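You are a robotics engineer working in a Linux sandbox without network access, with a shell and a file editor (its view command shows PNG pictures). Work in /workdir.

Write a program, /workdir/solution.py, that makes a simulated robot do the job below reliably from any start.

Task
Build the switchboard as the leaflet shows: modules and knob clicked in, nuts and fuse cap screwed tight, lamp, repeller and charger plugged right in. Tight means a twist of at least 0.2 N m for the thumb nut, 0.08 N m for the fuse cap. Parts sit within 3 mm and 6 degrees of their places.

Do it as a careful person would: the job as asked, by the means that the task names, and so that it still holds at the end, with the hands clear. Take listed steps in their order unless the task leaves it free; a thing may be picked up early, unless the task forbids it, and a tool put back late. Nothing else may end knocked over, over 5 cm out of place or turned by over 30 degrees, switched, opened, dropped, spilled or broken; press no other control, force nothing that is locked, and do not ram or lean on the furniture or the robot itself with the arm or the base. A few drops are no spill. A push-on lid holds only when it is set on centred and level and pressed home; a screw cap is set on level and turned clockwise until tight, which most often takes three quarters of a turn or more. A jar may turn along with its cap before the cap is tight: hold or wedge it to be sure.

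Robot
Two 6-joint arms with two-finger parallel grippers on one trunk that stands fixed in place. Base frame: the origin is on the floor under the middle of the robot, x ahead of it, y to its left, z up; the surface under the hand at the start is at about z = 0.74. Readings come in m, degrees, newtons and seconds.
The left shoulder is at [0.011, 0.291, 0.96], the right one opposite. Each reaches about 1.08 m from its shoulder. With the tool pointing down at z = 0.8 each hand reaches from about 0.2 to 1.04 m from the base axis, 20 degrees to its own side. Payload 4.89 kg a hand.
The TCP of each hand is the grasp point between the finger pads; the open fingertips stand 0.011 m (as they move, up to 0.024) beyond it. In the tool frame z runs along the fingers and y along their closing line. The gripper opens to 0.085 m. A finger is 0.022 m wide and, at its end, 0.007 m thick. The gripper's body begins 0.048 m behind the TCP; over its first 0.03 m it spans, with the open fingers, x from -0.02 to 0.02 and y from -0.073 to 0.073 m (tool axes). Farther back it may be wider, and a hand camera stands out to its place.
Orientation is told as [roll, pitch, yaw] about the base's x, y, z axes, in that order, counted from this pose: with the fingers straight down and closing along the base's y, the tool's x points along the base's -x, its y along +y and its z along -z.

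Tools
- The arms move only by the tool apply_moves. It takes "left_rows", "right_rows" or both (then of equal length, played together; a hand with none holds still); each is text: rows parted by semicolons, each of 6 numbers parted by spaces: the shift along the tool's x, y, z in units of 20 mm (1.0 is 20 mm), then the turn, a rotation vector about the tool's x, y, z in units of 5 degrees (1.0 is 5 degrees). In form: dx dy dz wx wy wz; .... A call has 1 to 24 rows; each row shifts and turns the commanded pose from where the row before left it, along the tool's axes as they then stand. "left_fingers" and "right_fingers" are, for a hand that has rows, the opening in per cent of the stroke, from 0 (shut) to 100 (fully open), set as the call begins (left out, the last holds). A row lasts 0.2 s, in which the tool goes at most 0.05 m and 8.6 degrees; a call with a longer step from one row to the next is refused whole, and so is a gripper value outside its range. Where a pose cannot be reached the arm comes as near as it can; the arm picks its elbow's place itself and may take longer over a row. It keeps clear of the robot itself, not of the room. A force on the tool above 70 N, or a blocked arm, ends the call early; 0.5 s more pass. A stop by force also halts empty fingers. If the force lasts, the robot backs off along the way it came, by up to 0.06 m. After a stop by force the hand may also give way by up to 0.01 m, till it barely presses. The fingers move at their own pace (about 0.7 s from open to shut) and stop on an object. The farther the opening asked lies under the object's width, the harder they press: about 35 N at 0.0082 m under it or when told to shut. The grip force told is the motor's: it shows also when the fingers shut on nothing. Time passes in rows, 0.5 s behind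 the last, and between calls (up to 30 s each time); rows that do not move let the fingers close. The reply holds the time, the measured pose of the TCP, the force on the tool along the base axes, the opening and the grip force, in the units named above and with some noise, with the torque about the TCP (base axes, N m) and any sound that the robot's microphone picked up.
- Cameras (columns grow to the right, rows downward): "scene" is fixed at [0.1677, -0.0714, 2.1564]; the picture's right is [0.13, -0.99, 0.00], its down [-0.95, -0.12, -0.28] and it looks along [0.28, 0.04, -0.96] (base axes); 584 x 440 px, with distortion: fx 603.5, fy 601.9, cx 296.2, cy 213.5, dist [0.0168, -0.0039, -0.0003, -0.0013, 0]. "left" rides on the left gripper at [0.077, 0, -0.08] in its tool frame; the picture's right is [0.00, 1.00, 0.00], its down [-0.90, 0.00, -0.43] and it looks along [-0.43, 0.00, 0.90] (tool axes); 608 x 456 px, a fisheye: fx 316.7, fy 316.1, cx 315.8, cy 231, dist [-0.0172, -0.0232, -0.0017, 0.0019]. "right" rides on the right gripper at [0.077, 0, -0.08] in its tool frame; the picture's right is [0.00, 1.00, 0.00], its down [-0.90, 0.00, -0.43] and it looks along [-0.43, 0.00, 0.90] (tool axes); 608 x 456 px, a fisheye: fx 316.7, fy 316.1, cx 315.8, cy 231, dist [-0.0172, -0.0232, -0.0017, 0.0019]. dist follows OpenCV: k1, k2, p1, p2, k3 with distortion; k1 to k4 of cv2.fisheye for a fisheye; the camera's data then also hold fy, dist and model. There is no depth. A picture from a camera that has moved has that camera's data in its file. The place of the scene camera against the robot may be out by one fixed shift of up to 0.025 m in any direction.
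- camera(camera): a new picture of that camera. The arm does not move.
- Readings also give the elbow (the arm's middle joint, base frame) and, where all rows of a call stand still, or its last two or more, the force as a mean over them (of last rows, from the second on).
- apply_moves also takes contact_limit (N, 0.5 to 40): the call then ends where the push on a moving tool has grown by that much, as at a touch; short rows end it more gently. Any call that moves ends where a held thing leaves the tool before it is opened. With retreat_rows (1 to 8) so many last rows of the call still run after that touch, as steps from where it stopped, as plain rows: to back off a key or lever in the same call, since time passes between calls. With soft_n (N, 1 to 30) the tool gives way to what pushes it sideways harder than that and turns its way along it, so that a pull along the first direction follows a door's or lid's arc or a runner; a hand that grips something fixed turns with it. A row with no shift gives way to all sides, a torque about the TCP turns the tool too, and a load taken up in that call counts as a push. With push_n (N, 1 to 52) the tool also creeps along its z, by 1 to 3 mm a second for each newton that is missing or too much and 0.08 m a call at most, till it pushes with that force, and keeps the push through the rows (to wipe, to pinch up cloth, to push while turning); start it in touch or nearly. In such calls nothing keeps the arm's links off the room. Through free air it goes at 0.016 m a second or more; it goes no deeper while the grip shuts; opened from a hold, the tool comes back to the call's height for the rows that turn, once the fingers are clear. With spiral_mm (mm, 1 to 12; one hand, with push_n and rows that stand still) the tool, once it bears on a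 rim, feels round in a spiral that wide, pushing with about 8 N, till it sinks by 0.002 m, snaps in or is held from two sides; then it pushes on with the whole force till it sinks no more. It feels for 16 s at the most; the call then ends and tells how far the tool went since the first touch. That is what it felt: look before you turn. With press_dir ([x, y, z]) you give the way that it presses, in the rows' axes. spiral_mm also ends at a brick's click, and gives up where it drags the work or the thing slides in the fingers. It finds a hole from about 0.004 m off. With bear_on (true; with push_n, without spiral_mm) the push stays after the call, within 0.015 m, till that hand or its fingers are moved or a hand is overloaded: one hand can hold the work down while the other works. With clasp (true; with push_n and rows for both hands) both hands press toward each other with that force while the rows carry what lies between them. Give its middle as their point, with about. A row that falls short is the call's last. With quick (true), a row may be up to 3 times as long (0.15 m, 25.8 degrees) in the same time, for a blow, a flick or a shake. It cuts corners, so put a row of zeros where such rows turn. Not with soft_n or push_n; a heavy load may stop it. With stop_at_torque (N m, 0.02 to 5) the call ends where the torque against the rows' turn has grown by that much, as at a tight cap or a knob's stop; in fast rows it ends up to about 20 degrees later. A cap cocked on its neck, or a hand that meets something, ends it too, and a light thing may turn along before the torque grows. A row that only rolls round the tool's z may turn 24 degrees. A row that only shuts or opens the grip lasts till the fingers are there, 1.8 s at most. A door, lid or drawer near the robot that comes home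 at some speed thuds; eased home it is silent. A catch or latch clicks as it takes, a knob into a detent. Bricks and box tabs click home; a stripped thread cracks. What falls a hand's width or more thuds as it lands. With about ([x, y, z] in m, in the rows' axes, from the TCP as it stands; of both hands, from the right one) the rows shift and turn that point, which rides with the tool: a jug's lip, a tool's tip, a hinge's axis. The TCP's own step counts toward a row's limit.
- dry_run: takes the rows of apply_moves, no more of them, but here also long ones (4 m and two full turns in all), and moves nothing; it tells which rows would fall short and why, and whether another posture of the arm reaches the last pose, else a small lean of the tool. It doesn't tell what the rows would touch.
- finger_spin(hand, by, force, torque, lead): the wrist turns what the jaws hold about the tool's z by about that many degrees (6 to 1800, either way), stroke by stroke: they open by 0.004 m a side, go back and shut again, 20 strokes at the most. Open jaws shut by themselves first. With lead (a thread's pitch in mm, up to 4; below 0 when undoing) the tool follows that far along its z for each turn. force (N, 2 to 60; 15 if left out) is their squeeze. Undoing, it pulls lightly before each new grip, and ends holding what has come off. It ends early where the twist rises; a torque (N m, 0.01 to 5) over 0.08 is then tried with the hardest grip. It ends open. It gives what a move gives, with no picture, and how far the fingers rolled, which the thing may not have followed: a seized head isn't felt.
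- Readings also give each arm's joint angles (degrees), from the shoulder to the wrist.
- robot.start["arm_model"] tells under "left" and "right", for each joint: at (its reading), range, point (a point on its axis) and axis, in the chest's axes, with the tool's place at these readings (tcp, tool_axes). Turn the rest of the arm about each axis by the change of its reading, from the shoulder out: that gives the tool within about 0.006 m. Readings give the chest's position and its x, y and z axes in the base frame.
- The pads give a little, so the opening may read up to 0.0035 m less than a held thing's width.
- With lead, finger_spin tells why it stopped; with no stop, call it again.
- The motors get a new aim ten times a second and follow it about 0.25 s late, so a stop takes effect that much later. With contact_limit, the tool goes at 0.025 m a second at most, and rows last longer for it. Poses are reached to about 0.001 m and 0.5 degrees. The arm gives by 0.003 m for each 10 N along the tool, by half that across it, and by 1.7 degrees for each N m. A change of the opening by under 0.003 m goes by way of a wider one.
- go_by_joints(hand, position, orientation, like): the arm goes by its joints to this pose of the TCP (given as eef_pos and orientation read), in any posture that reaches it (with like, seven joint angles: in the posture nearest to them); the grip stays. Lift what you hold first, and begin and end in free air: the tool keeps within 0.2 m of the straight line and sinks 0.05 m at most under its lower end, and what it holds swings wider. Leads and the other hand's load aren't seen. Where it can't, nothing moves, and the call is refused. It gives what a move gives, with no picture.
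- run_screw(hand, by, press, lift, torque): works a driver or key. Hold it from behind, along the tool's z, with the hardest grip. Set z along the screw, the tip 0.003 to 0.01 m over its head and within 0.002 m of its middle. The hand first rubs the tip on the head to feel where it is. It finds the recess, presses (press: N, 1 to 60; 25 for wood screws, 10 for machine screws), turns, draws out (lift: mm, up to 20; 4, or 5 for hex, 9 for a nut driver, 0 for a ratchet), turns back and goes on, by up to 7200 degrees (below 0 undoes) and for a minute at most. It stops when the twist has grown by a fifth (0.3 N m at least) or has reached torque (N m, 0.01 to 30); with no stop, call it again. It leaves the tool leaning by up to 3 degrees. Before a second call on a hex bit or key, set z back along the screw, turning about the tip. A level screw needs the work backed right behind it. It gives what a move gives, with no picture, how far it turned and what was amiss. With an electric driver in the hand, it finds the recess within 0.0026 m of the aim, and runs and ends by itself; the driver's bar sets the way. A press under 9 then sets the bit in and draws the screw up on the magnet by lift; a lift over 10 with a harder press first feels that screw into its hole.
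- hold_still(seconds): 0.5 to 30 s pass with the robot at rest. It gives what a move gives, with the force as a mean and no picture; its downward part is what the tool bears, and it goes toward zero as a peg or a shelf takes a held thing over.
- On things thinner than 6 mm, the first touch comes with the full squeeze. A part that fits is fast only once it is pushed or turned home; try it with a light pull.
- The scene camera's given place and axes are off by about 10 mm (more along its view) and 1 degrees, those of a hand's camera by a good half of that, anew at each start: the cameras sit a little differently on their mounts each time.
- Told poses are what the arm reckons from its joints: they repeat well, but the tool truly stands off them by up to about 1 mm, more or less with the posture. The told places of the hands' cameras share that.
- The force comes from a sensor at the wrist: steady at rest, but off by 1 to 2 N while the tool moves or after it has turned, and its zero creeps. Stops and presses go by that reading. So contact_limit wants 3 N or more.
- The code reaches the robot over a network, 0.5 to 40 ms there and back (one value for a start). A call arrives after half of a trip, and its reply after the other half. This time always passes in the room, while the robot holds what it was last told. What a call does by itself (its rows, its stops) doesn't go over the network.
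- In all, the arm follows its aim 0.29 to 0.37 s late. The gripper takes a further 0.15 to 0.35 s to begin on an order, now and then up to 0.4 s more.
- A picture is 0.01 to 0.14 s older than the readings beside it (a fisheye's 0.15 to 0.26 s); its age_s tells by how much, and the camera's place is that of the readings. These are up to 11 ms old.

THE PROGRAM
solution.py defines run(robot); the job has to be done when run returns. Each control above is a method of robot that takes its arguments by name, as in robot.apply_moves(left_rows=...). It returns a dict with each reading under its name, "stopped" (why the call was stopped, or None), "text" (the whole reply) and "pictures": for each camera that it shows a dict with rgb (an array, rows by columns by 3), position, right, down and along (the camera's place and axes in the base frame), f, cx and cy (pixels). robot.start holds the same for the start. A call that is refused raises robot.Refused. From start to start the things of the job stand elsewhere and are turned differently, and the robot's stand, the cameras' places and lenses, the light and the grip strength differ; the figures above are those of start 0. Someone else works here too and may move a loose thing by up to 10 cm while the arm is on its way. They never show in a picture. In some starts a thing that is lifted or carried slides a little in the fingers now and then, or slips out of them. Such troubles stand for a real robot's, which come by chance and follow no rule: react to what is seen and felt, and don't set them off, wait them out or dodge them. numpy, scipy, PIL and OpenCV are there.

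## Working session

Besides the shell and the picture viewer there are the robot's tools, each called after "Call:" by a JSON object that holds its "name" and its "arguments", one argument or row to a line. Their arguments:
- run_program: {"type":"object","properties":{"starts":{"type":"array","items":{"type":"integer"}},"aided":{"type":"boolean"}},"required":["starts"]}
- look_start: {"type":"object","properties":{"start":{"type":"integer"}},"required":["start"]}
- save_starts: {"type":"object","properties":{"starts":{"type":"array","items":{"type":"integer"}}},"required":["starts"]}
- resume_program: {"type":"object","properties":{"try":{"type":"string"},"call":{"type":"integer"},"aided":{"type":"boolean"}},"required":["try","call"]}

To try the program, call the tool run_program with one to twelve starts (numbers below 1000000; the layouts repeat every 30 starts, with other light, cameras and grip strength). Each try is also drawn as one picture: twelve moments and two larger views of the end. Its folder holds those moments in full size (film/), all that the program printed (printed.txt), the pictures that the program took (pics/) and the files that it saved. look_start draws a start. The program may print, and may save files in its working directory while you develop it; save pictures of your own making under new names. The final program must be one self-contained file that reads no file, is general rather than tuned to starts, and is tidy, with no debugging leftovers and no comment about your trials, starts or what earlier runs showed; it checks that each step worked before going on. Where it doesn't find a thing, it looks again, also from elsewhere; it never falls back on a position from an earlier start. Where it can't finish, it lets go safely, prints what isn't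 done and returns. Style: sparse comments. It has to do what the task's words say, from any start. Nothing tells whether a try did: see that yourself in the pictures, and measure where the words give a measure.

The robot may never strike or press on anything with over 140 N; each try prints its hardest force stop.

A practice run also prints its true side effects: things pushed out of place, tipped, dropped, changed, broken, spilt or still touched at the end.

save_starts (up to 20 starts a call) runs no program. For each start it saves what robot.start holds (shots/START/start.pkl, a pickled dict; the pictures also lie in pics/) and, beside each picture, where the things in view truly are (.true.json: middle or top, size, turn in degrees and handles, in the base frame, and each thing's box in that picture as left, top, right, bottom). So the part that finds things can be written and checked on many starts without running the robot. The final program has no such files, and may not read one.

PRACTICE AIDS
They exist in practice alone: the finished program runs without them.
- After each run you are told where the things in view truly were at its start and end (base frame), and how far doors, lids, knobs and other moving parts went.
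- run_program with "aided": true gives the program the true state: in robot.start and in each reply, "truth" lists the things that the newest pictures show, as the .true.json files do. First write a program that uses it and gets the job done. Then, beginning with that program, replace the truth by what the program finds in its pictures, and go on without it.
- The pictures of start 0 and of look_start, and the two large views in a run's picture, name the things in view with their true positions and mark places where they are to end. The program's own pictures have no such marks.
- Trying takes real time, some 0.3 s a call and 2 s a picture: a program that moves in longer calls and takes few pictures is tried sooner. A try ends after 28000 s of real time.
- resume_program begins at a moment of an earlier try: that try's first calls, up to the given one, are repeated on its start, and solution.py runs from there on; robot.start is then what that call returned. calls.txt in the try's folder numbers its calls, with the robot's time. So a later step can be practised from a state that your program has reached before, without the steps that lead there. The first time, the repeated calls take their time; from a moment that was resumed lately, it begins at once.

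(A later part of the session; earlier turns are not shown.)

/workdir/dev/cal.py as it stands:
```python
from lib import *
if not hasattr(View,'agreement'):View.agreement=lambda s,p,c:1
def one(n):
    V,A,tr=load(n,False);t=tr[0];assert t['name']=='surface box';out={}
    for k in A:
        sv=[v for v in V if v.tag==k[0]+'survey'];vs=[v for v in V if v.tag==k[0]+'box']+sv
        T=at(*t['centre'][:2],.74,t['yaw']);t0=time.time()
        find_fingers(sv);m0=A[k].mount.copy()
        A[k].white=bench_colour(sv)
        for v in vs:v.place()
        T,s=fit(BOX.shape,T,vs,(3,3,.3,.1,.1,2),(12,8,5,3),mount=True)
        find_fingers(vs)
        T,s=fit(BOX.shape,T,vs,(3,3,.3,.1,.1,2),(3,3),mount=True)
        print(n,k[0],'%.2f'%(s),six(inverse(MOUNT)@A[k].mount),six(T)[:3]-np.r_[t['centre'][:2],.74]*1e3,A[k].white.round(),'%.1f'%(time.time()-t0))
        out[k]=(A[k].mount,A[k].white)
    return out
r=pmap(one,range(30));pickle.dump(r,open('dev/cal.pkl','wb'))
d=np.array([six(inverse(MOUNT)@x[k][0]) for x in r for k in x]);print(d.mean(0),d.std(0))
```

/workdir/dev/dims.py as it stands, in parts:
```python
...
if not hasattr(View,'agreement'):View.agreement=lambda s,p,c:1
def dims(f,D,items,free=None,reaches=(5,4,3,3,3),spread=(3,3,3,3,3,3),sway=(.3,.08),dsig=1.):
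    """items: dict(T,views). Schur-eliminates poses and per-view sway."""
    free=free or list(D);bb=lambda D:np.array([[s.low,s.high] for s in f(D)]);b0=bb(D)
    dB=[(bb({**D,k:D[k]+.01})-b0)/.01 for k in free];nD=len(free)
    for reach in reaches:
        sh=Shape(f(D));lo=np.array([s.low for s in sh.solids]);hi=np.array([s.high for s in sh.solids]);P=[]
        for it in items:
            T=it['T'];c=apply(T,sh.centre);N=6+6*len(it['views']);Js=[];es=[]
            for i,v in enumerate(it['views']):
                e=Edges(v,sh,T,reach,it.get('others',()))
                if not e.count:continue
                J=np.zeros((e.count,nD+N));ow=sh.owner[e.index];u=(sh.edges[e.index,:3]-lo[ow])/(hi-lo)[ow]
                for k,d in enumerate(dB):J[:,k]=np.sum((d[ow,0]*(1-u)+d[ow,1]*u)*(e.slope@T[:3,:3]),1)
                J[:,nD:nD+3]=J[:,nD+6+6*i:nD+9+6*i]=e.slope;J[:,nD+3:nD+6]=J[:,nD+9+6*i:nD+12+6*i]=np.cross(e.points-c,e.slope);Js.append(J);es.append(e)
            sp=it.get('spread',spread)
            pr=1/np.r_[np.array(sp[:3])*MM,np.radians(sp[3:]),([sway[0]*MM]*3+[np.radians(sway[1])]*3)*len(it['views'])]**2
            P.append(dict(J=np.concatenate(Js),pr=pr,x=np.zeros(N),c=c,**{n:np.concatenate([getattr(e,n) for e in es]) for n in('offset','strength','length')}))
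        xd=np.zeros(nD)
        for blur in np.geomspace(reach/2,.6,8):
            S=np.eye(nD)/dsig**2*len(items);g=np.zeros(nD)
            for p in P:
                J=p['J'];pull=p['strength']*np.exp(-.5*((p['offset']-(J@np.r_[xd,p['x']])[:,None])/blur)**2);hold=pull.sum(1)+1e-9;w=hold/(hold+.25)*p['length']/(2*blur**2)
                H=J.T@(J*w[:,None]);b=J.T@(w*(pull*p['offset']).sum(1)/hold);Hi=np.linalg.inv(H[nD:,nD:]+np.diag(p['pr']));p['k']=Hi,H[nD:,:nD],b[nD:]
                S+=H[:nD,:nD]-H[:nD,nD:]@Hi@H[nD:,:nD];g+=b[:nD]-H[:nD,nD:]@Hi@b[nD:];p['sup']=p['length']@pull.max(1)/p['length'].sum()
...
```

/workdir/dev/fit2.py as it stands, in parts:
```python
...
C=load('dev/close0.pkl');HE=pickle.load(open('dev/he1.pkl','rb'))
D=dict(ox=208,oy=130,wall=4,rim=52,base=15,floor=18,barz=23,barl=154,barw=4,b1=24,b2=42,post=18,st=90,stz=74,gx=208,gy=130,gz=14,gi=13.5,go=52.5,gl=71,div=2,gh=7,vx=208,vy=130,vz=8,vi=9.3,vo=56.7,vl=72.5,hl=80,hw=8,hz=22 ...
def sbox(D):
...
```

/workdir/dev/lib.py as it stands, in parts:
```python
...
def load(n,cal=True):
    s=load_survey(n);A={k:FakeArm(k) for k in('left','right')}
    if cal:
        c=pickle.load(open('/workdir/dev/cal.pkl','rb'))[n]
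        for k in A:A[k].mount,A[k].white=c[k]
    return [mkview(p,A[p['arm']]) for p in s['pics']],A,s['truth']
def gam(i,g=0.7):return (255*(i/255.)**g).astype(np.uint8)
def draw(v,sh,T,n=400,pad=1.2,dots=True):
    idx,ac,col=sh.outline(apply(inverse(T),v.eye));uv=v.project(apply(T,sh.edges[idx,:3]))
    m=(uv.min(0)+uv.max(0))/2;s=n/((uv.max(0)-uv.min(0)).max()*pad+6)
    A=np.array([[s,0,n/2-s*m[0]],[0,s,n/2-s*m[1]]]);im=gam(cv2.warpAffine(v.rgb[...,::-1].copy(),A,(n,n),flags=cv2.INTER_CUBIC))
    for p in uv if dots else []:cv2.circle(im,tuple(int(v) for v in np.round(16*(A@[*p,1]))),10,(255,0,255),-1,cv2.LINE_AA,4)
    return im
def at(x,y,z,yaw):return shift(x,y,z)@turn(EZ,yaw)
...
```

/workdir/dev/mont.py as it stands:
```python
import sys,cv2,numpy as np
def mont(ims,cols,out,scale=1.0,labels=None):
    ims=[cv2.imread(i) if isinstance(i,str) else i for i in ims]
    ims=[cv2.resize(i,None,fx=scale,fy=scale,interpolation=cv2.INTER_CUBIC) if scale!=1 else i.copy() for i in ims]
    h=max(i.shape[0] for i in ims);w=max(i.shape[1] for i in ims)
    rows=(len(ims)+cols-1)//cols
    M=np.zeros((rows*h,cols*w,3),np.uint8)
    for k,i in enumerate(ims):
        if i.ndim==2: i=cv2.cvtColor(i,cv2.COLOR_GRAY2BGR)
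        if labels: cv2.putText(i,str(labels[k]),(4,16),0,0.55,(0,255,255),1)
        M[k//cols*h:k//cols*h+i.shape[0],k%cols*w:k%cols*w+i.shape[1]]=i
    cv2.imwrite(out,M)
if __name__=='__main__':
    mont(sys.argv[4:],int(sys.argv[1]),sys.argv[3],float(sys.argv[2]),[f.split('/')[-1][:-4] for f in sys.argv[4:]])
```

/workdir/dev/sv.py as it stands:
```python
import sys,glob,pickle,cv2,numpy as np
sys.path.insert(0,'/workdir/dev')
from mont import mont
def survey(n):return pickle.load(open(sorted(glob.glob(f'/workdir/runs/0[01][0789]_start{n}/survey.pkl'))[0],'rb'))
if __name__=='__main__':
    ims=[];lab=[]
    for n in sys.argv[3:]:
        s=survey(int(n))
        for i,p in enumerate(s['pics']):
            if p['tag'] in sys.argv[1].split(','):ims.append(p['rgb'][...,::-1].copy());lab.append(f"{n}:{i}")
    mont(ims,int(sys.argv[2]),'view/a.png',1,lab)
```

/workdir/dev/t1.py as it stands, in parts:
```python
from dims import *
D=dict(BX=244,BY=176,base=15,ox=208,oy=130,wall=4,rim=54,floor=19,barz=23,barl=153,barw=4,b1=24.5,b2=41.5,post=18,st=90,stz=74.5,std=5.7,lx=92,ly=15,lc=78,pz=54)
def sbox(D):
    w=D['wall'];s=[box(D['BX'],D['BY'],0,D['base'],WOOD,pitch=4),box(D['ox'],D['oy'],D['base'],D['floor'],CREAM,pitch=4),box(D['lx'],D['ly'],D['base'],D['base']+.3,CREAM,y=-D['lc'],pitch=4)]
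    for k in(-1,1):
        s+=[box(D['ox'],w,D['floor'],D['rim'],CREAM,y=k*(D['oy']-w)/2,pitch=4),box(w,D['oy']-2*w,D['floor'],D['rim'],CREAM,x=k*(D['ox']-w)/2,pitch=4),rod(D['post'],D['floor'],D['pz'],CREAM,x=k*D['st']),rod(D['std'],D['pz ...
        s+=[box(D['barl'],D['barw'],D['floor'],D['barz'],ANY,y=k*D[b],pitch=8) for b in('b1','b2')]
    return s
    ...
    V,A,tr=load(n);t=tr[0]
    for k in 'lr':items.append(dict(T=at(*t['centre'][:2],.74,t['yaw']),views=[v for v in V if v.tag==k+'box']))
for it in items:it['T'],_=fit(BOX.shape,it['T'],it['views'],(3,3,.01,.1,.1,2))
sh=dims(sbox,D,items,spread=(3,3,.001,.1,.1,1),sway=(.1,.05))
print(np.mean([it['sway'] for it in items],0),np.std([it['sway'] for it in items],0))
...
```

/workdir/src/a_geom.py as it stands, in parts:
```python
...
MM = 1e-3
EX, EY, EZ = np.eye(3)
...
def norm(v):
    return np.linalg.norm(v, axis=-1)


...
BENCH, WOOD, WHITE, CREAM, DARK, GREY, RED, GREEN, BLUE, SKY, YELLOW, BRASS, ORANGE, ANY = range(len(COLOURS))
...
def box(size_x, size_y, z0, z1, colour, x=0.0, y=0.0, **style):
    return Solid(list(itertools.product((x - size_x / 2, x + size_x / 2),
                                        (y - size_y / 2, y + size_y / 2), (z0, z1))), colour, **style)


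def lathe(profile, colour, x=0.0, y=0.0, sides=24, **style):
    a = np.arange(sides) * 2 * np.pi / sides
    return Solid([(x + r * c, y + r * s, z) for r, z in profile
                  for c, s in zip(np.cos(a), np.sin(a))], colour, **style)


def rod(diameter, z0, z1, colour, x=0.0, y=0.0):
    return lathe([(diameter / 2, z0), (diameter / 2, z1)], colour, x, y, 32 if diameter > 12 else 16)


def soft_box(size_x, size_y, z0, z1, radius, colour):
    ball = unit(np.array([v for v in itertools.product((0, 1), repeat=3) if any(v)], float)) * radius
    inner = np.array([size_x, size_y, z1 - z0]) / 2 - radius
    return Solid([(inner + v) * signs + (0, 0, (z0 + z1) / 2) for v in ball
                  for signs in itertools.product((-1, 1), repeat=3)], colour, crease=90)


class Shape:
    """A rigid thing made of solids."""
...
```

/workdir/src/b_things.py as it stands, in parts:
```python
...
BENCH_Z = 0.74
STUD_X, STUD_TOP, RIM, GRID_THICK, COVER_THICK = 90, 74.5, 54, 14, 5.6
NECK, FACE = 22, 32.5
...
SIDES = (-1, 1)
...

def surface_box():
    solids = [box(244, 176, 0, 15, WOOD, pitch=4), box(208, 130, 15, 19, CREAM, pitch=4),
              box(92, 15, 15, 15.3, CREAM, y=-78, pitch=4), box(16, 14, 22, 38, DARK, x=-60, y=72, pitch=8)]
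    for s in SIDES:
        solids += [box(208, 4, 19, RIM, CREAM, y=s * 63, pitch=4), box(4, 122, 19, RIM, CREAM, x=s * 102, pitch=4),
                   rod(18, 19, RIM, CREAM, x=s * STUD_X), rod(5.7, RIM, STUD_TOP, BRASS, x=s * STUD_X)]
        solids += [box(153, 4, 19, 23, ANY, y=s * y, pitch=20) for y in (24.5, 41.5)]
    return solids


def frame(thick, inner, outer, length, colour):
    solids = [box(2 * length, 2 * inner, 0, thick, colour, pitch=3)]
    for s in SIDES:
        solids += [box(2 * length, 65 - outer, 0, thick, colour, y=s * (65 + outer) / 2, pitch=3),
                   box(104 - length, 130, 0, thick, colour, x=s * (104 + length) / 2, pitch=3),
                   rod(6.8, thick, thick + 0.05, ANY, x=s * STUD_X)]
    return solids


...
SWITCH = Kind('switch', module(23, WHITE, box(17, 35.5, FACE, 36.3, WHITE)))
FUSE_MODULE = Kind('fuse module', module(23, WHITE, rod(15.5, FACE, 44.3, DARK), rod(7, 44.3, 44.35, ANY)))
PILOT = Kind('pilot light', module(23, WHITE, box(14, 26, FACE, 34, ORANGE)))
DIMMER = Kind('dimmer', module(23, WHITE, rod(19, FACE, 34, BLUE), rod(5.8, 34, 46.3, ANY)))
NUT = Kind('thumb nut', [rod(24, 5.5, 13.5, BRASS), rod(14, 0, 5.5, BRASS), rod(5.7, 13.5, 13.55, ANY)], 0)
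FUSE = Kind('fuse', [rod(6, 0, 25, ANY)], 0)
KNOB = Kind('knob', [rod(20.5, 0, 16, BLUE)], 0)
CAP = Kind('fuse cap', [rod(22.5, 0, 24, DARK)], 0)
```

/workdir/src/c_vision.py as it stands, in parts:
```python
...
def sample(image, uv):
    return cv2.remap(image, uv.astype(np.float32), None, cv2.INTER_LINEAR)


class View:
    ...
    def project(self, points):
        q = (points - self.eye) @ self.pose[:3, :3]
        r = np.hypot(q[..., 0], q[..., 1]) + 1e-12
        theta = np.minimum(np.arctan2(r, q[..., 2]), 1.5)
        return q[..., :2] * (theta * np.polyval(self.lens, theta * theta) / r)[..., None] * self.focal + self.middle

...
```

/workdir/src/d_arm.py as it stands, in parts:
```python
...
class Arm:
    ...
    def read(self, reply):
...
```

View /workdir/view/a.png

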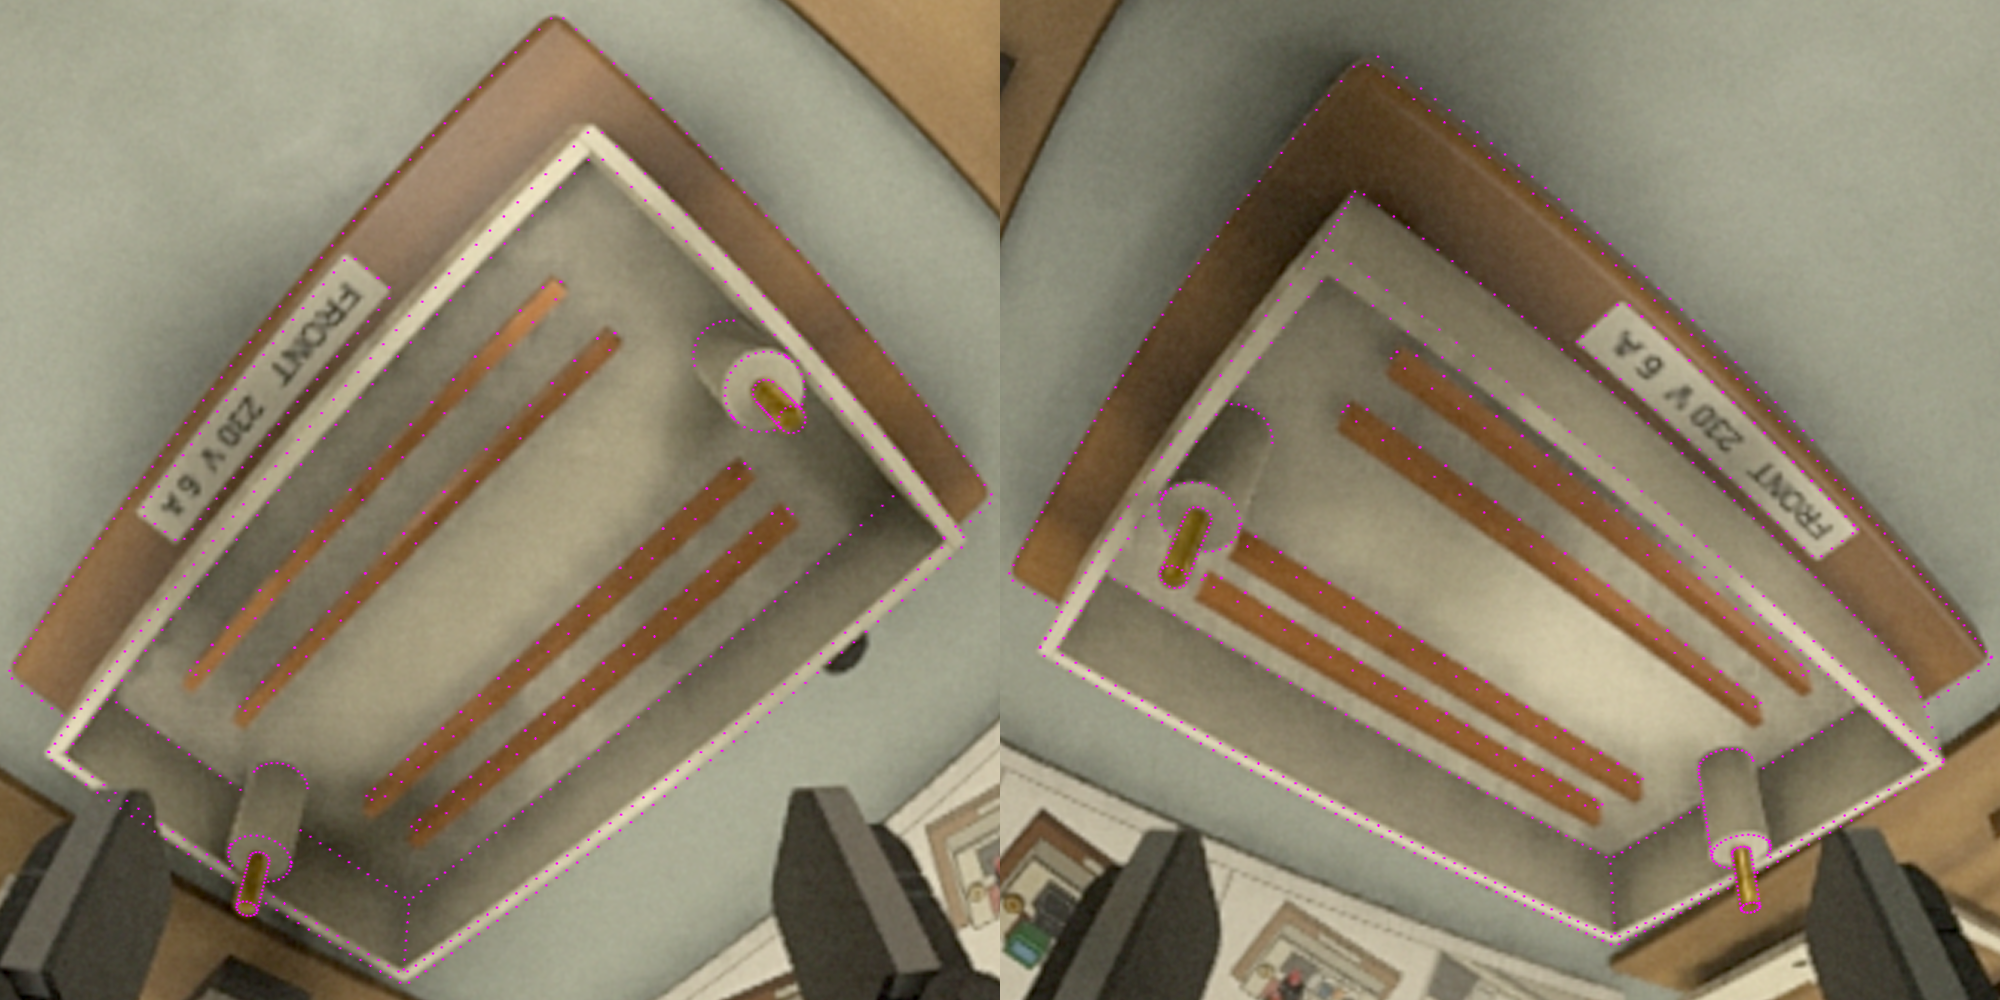

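```bash
cd /workdir; python - <<'E'
s=open('dev/dims.py').read()
s=s.replace("sway=(.3,.08),dsig=1.)","sway=(.3,.08),dsig=1.,he=(1e-5,1e-5))").replace("N=6+6*len(it['views'])","N=12+6*len(it['views'])")
s=s.replace("Js.append(J);es.append(e)","J[:,-6:-3]=-e.slope@v.tool[:3,:3];J[:,-3:]=-np.cross(e.points-v.tool[:3,3],e.slope)@v.tool[:3,:3];Js.append(J);es.append(e)")
s=s.replace("*len(it['views'])]**2","*len(it['views']),[he[0]*MM]*3,[np.radians(he[1])]*3]**2")
open('dev/dims.py','w').write(s)
s=open('dev/t1.py').read()
s=s.replace("barz=23","barz=26").replace("barl=153","barl=148").replace("box(D['BX'],D['BY'],0,D['base'],WOOD,pitch=4)","soft_box(D['BX'],D['BY'],0,D['base'],3,WOOD)").replace("b1=24.5,b2=41.5","b1=24,b2=42").replace("floor=19","floor=20").replace("base=15","base=16").replace("lx=92,ly=15,lc=78","lx=90,ly=14,lc=76")
s=s.replace("spread=(3,3,.001,.1,.1,1),sway=(.1,.05))","free=[k for k in D if k not in('st',)],spread=(3,3,.5,.1,.1,1),sway=(.3,.05),he=(3,1))")
s=s.replace("if v.tag==k+'box'","if v.tag in(k+'box',k+'survey')][-7:][::-1")
open('dev/t1.py','w').write(s)
E
python dev/t1.py
```

```text
{'BX': 243.3, 'BY': 175.44, 'base': 18.57, 'ox': 208.04, 'oy': 130.17, 'wall': 4.06, 'rim': 54.2, 'floor': 21.41, 'barz': 30.26, 'barl': 147.83, 'barw': 4.1, 'b1': 24.02, 'b2': 42.03, 'post': 17.95, 'stz': 74.06, 'std': 5.62, 'lx': 90.14, 'ly': 14.19, 'lc': 76.09, 'pz': 54.51} support 0.828
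[[-0.06  0.08  0.05 -0.02  0.02 -0.05]
 [ 0.    0.05 -0.07 -0.03  0.03 -0.02]
 [ 0.04  0.06  0.28  0.03 -0.02  0.03]
 [-0.07 -0.09  0.09 -0.01  0.    0.01]
 [-0.14 -0.01 -0.05  0.    0.01  0.01]
 [ 0.13 -0.04 -0.18  0.02 -0.03  0.  ]
 [ 0.09 -0.04 -0.13  0.   -0.01  0.01]
 [-0.26  0.12  0.21 -0.06 -0.32 -0.09]] [[0.12 0.15 0.16 0.04 0.03 0.03]
 [0.13 0.19 0.25 0.04 0.03 0.06]
 [0.15 0.15 0.28 0.04 0.03 0.03]
 [0.24 0.19 0.32 0.04 0.03 0.02]
 [0.22 0.2  0.26 0.03 0.02 0.03]
 [0.27 0.29 0.38 0.04 0.02 0.03]
 [0.17 0.3  0.38 0.03 0.03 0.01]
 [0.17 0.23 0.63 0.11 0.06 0.17]]
```

View /workdir/view/a.png

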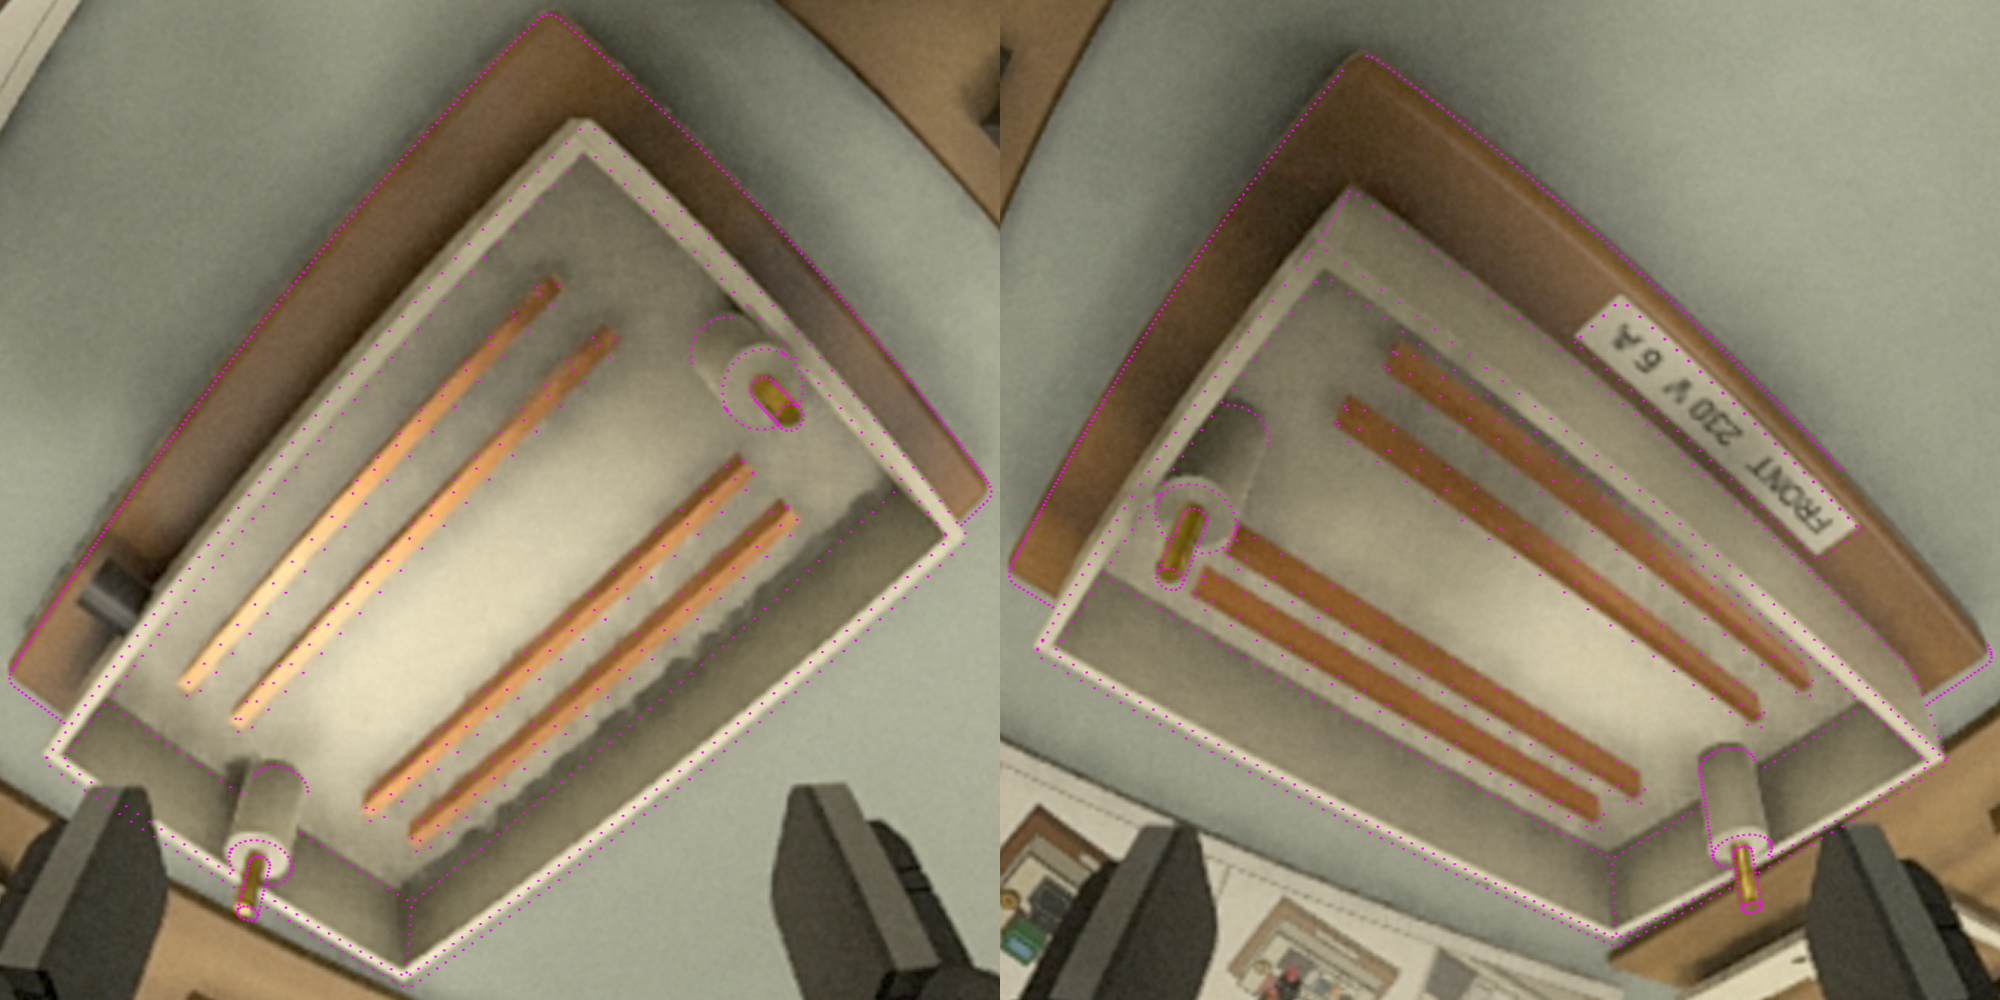

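```bash
cd /workdir; python - <<'E'
s=open('src/b_things.py').read()
a=s.index("def surface_box");b=s.index("def frame")
s=s[:a]+'''def surface_box():
    solids = [soft_box(244, 176, 0, 18, 4, WOOD, pitch=4), box(208, 130, 18, 21, CREAM, pitch=4),
              box(90, 14, 18, 18.5, CREAM, y=-76, pitch=4), box(13, 15, 27, 40, DARK, x=-60, y=72.5, pitch=8)]
    for s in SIDES:
        solids += [box(208, 4, 21, RIM, CREAM, y=s * 63, pitch=4), box(4, 122, 21, RIM, CREAM, x=s * 102, pitch=4),
                   rod(18, 21, RIM, CREAM, x=s * STUD_X), rod(5.6, RIM, STUD_TOP, BRASS, x=s * STUD_X)]
        solids += [box(148, 4, 21, 30, ANY, y=s * y, pitch=6) for y in (24, 42)]
    return solids


'''+s[b:]
s=s.replace("90, 74.5, 54","90, 74, 54")
open('src/b_things.py','w').write(s)
s=open('src/a_geom.py').read()
s=s.replace("def soft_box(size_x, size_y, z0, z1, radius, colour):","def soft_box(size_x, size_y, z0, z1, radius, colour, **style):").replace("colour, crease=90)","colour, crease=90, **style)")
open('src/a_geom.py','w').write(s)
E
python dev/cal.py | sort -n | awk 'NR%5==1 || /^\[/'
cat > dev/t1.py <<'E'
from dims import *
S={n:load(n) for n in(2,4,9,11,14,25,21,8,0)}
def off(n):return [np.array(t['centre']) for t in S[n][2] if t['name']=='fuse module'][0]-[.603,-.243,.77]
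def its(name,h,rng=.24,arm='right',sel=lambda t,n:1):
    out=[]
    for n,(V,A,tr) in S.items():
        for t in tr:
            if t['name']==name and t['tilt']<1 and sel(t,n):
                c=np.array(t['centre']);vs=[v for v in V if v.arm.name==arm and norm(v.eye-c)<rng and sample(v.free,v.project(c)[None,None])[0,0]>.5]
                if len(vs)>1:out.append(dict(T=at(c[0],c[1],t['foot_top_z'][0],t['yaw']),views=vs,n=n))
    return out
ims=[]
def go(f,D,items,free=None,z=.3,**k):
    sh=Shape(f(D))
    for it in items:it['T'],_=fit(sh,it['T'],it['views'],(2,2,z,.1,.1,1),(5,3))
    print(f.__name__,len(items),end=' ');sh=dims(f,D,items,free,spread=(2,2,z,.1,.1,1),reaches=(4,3,3,3),**k)
    print('   z',np.round([it['T'][2,3]*1e3 for it in items[:9]],1))
    ims.extend(draw(v,sh,items[0]['T'],330) for v in sorted(items[0]['views'],key=lambda v:norm(v.eye-items[0]['T'][:3,3]))[:2])
D=dict(bx=21,by=38,bz=22,hx=23,hy=46,hz=32.5,rx=17,ry=35.5,rz=36.3)
def base(D):return [box(D['bx'],D['by'],0,D['bz'],DARK),box(D['hx'],D['hy'],D['bz'],D['hz'],WHITE)]
def switch(D):return base(D)+[box(D['rx'],D['ry'],D['hz'],D['rz'],WHITE)]
def pilot(D):return base(D)+[box(D['px'],D['py'],D['hz'],D['pz'],ORANGE)]
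def fusem(D):return base(D)+[rod(D['fd'],D['hz'],D['fz'],DARK),rod(D['fh'],D['fz'],D['fz']+.05,ANY)]
def dimmer(D):return base(D)+[rod(D['dd'],D['hz']-1,D['dz'],BLUE),rod(D['sd'],D['dz'],D['sz'],ANY)]
def sock(D):return base(D)+[rod(D['ring'],D['hz']-1,D['rz'],ANY,x=s*D['hole']) for s in(-1,1)]
def nut(D):return [rod(D['nd'],D['n0'],D['nz'],BRASS),rod(D['hub'],0,D['n0'],BRASS),rod(D['nh'],D['nz'],D['nz']+.05,ANY)]
def cap(D):return [rod(D['cd'],0,D['cz'],DARK)]
B=dict(bx=21,by=38,bz=22,hx=23,hy=46,hz=32.5)
go(switch,D,its('switch module',0))
go(pilot,dict(B,px=14,py=26,pz=34),its('pilot module',0))
go(fusem,dict(B,fd=15.5,fz=44.3,fh=7),its('fuse module',0))
go(dimmer,dict(B,dd=19,dz=34,sd=5.8,sz=46.3),its('dimmer module',0))
go(sock,dict(B,bx=45,hx=47,ring=9.4,hole=9.5,rz=33),its('socket module',0))
go(nut,dict(nd=24,n0=5.5,nz=13.5,hub=14,nh=5.7),its('thumb nut',0,.3))
go(cap,dict(cd=22.5,cz=24),its('fuse cap',0,.3))
def pins(D):return [rod(D['pd'],-D['pl'],0,ANY,x=s*9.5) for s in(-1,1)]
def lamp(D):
    r=D['bd']/2;return [soft_box(D['x'],D['y'],0,D['z'],4,WHITE),lathe([(r*np.cos(a),D['top']-r+r*np.sin(a)) for a in np.radians([0,15,30,45,60,75,88])]+[(r*np.cos(a),D['low']+r-r*np.sin(a)) for a in np.radians([0,15,30,45,60,75,88])],YELLOW,crease=90)]
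def rep(D):return [soft_box(D['x'],D['y'],0,D['z'],6,GREEN),box(D['px'],D['py'],D['z']-1,D['pz'],SKY)]
def man(ns,p):return [dict(T=at(*(p+off(n)*[1,1,0]),90),views=[v for v in S[n][0] if v.tag in('plugs','rsurvey') and norm(v.eye-p-off(n))<.28]) for n in ns]
go(lamp,dict(x=38,y=34,z=16,bd=29,top=46,low=10),man([2,4,9,11,14,25],np.array([.768,-.17,.766])),z=2)
go(rep,dict(x=42,y=36,z=24,px=30,py=22,pz=25),man([2,4,9,8,14,25],np.array([.768,-.255,.766])),z=2)
mont(ims,6,'view/a.png')
E
python dev/t1.py
```

```text
0 l 0.88 [-1.11 -1.16 -8.23  0.04 -0.23  0.13] [ 1.56 -0.55  0.74] [118. 119.  99.] 1.6
[-0.48 -0.49 -1.08 -0.03  0.01  0.02] [3.24 3.35 6.71 0.33 0.31 0.31]
2 l 0.89 [  3.54   0.89 -10.73  -0.15  -0.74   0.25] [-0.   -0.24 -0.03] [133. 133. 107.] 1.4
4 r 0.87 [-1.38  0.7  -1.94  0.22  0.51 -0.07] [-0.73 -1.13  0.43] [118. 120.  97.] 1.4
7 l 0.90 [-3.42  1.9   7.11  0.26  0.3  -0.42] [1.21 0.8  0.06] [113. 117.  98.] 1.3
9 r 0.86 [-2.22 -5.8   5.88  0.07 -0.09 -0.07] [-1.85 -0.09 -0.66] [133. 138. 115.] 1.4
12 l 0.88 [-0.12  2.99 12.72  0.36  0.24 -0.14] [0.46 0.25 0.69] [124. 123.  98.] 1.3
14 r 0.89 [-0.19  4.01 -2.31  0.4   0.33  0.16] [ 0.2   0.39 -0.  ] [130. 142. 121.] 1.3
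17 l 0.89 [ -2.2   -5.02 -11.41   0.51  -0.6    0.78] [-0.6   0.86  0.88] [130. 133. 109.] 1.3
19 r 0.81 [-1.   -5.04  5.56 -0.06 -0.37 -0.3 ] [ 0.28 -0.55 -0.64] [133. 137. 113.] 1.5
22 l 0.83 [1.72 4.41 3.41 0.06 0.5  0.5 ] [-1.61 -0.    0.22] [133. 130. 103.] 1.2
24 r 0.82 [ 0.66 -0.31  3.68 -0.01  0.58  0.59] [ 0.27  0.92 -0.29] [117. 122.  99.] 1.3
27 l 0.89 [ 3.5  -2.33 -5.01 -0.48 -0.04 -0.01] [-0.84 -0.14  0.77] [128. 122.  94.] 1.2
29 r 0.86 [-0.45  4.49  0.67 -0.31  0.02  0.01] [ 0.52 -1.   -0.44] [133. 135. 113.] 1.3
switch 6 {'bx': 21.19, 'by': 38.08, 'bz': 21.34, 'hx': 23.01, 'hy': 45.9, 'hz': 31.55, 'rx': 17.48, 'ry': 35.77, 'rz': 35.92} support 0.716
   z [748.8 748.4 749.  740.2 749.5 739.5]
pilot 9 {'bx': 20.96, 'by': 37.96, 'bz': 21.13, 'hx': 22.78, 'hy': 45.83, 'hz': 31.67, 'px': 14.06, 'py': 26.15, 'pz': 32.57} support 0.793
   z [749.7 749.8 749.  748.8 749.2 749.3 749.2 749.2 748.6]
fusem 9 {'bx': 20.91, 'by': 38.32, 'bz': 21.52, 'hx': 23.08, 'hy': 45.86, 'hz': 31.85, 'fd': 15.78, 'fz': 43.23, 'fh': 7.41} support 0.827
   z [747.9 748.8 748.5 747.3 747.9 748.2 748.4 748.2 748.1]
dimmer 8 {'bx': 20.9, 'by': 38.05, 'bz': 21.17, 'hx': 22.85, 'hy': 45.83, 'hz': 31.45, 'dd': 19.49, 'dz': 32.77, 'sd': 5.85, 'sz': 44.67} support 0.820
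   z [749.8 749.1 748.7 749.1 749.2 748.8 749.5 748.7]
sock 27 {'bx': 44.96, 'by': 37.89, 'bz': 21.19, 'hx': 46.97, 'hy': 45.78, 'hz': 31.93, 'ring': 9.03, 'hole': 9.48, 'rz': 32.21} support 0.798
   z [749.  748.2 748.6 750.  749.  748.9 748.8 748.5 748.2]
nut 8 {'nd': 24.57, 'n0': 4.29, 'nz': 13.57, 'hub': 13.74, 'nh': 5.48} support 0.790
   z [748.7 748.3 748.7 739.7 740.  747.8 748.  740.2]
cap 7 {'cd': 22.43, 'cz': 23.43} support 0.786
   z [748.7 748.6 748.7 747.7 748.4 747.9 748.1]
lamp 6 {'x': 33.98, 'y': 35.1, 'z': 15.45, 'bd': 30.37, 'top': 44.44, 'low': 10.41} support 0.285
   z [761.7 763.5 770.3 762.6 762.9 760. ]
rep 6 {'x': 41.72, 'y': 37.08, 'z': 21.64, 'px': 29.87, 'py': 22.65, 'pz': 24.13} support 0.255
   z [771.9 773.1 772.5 758.8 772.6 772. ]
```

View /workdir/view/a.png

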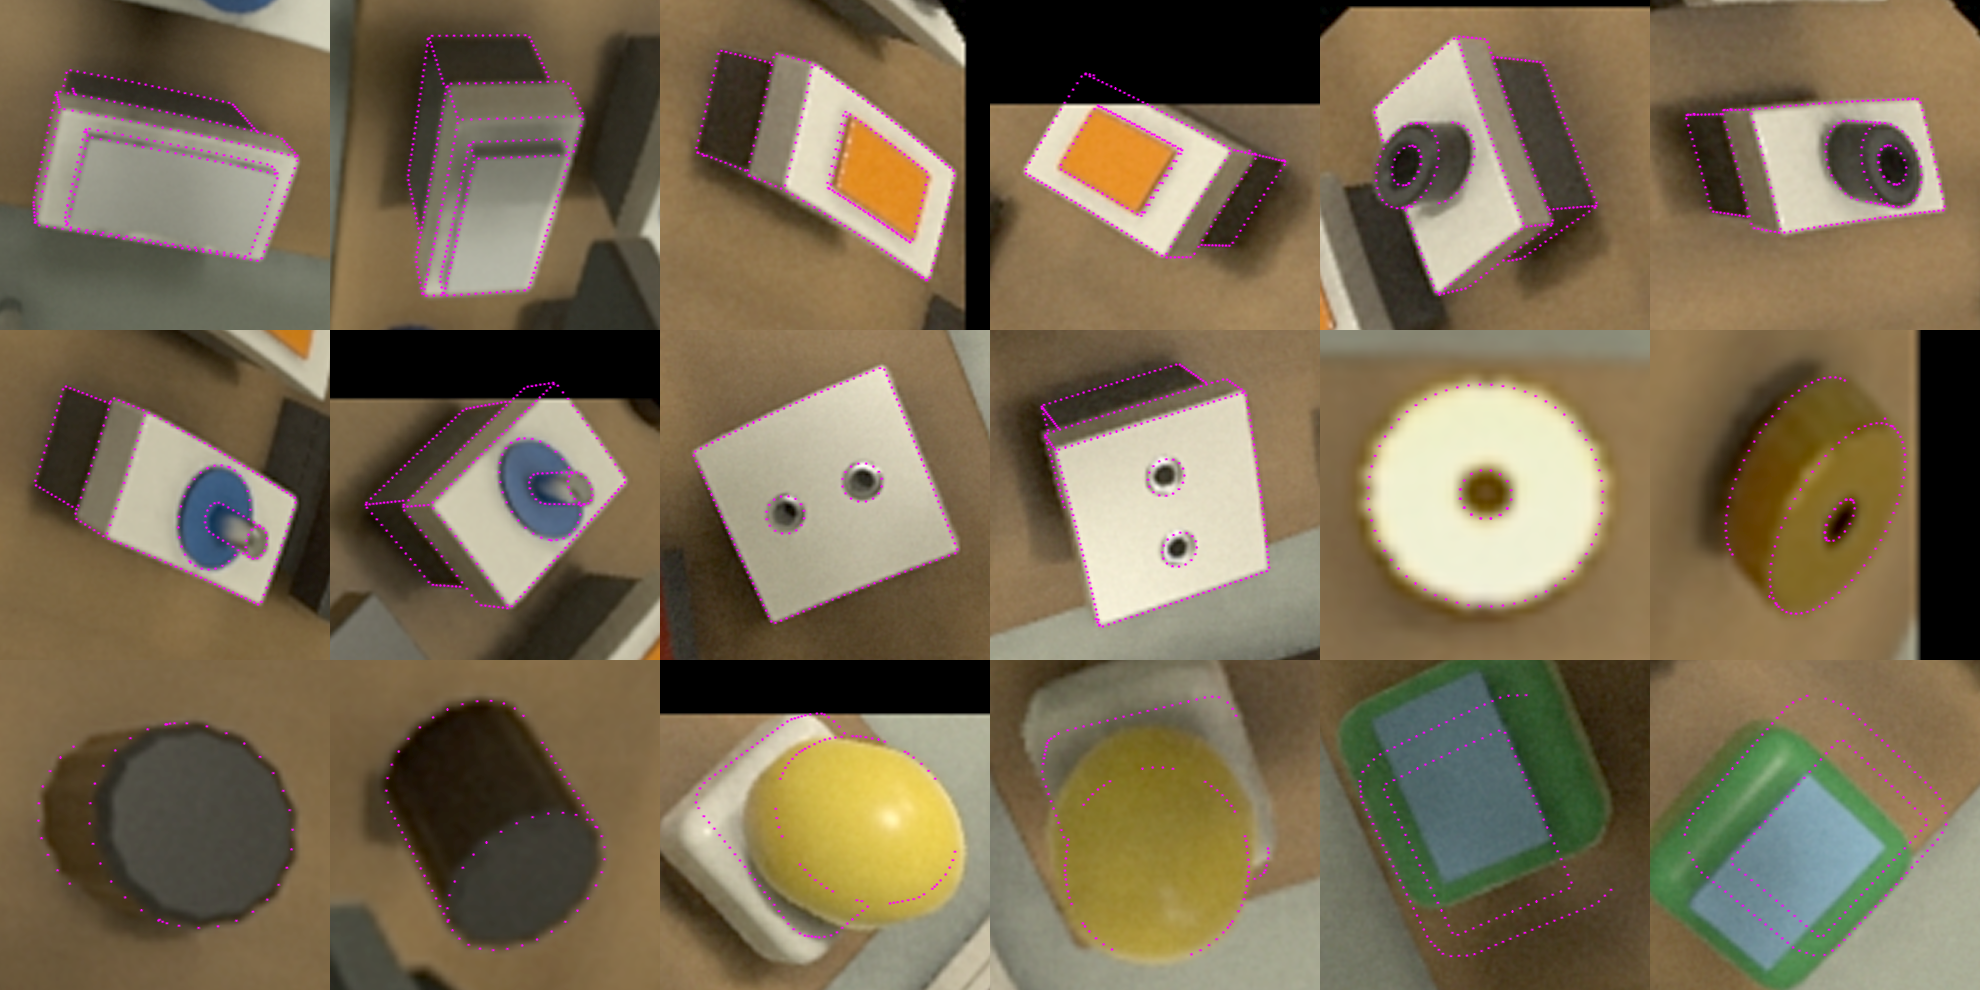

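```bash
cd /workdir; cat >> dev/lib.py <<'E'
def ortho(v,c,w,h,res,grid=0):
    u,t=np.meshgrid((np.arange(w)-w/2)*res,(np.arange(h)-h/2)*res)
    uv=v.project(np.array(c)+u[...,None]*-EY-t[...,None]*EX);im=gam((sample(v.rgb,uv)*(.3+.7*sample(v.free,uv)[...,None]))[...,::-1].astype(np.uint8)).copy()
    if grid:
        for x in np.arange(0,1.3,grid):
            r=int(round(h/2-(x-c[0])/res))
            if 0<=r<h:im[r,::5]=(255,255,0);cv2.putText(im,'%.0f'%(x*1e3),(0,r),0,.4,(0,0,255))
        for y in np.arange(-1,1,grid):
            r=int(round(w/2-(y-c[1])/res))
            if 0<=r<w:im[::5,r]=(255,255,0);cv2.putText(im,'%.0f'%(y*1e3),(r-14,h-3),0,.35,(0,0,255))
    return im
E
cat > dev/t2.py <<'E'
from lib import *
V,A,tr=load(0)
ims=[ortho(V[14],(.74,-.26,.76),640,500,.0005,.02),ortho(V[12],(.56,-.32,.755),640,500,.0005,.02),ortho(V[14],(.74,-.26,.748),640,500,.0005,.02)]
for n in(3,9,20):
    V,A,tr=load(n);o=[np.array(t['centre']) for t in tr if t['name']=='fuse module'][0]-[.603,-.243,.77];print(o)
    ims.append(ortho(V[1],np.array((.62,.3,.748))+o,640,500,.001,.04))
mont(ims,3,'view/a.png')
E
python dev/t2.py
```

```text
[ 0.  -0.1  0. ]
[0. 0. 0.]
[0. 0. 0.]
```

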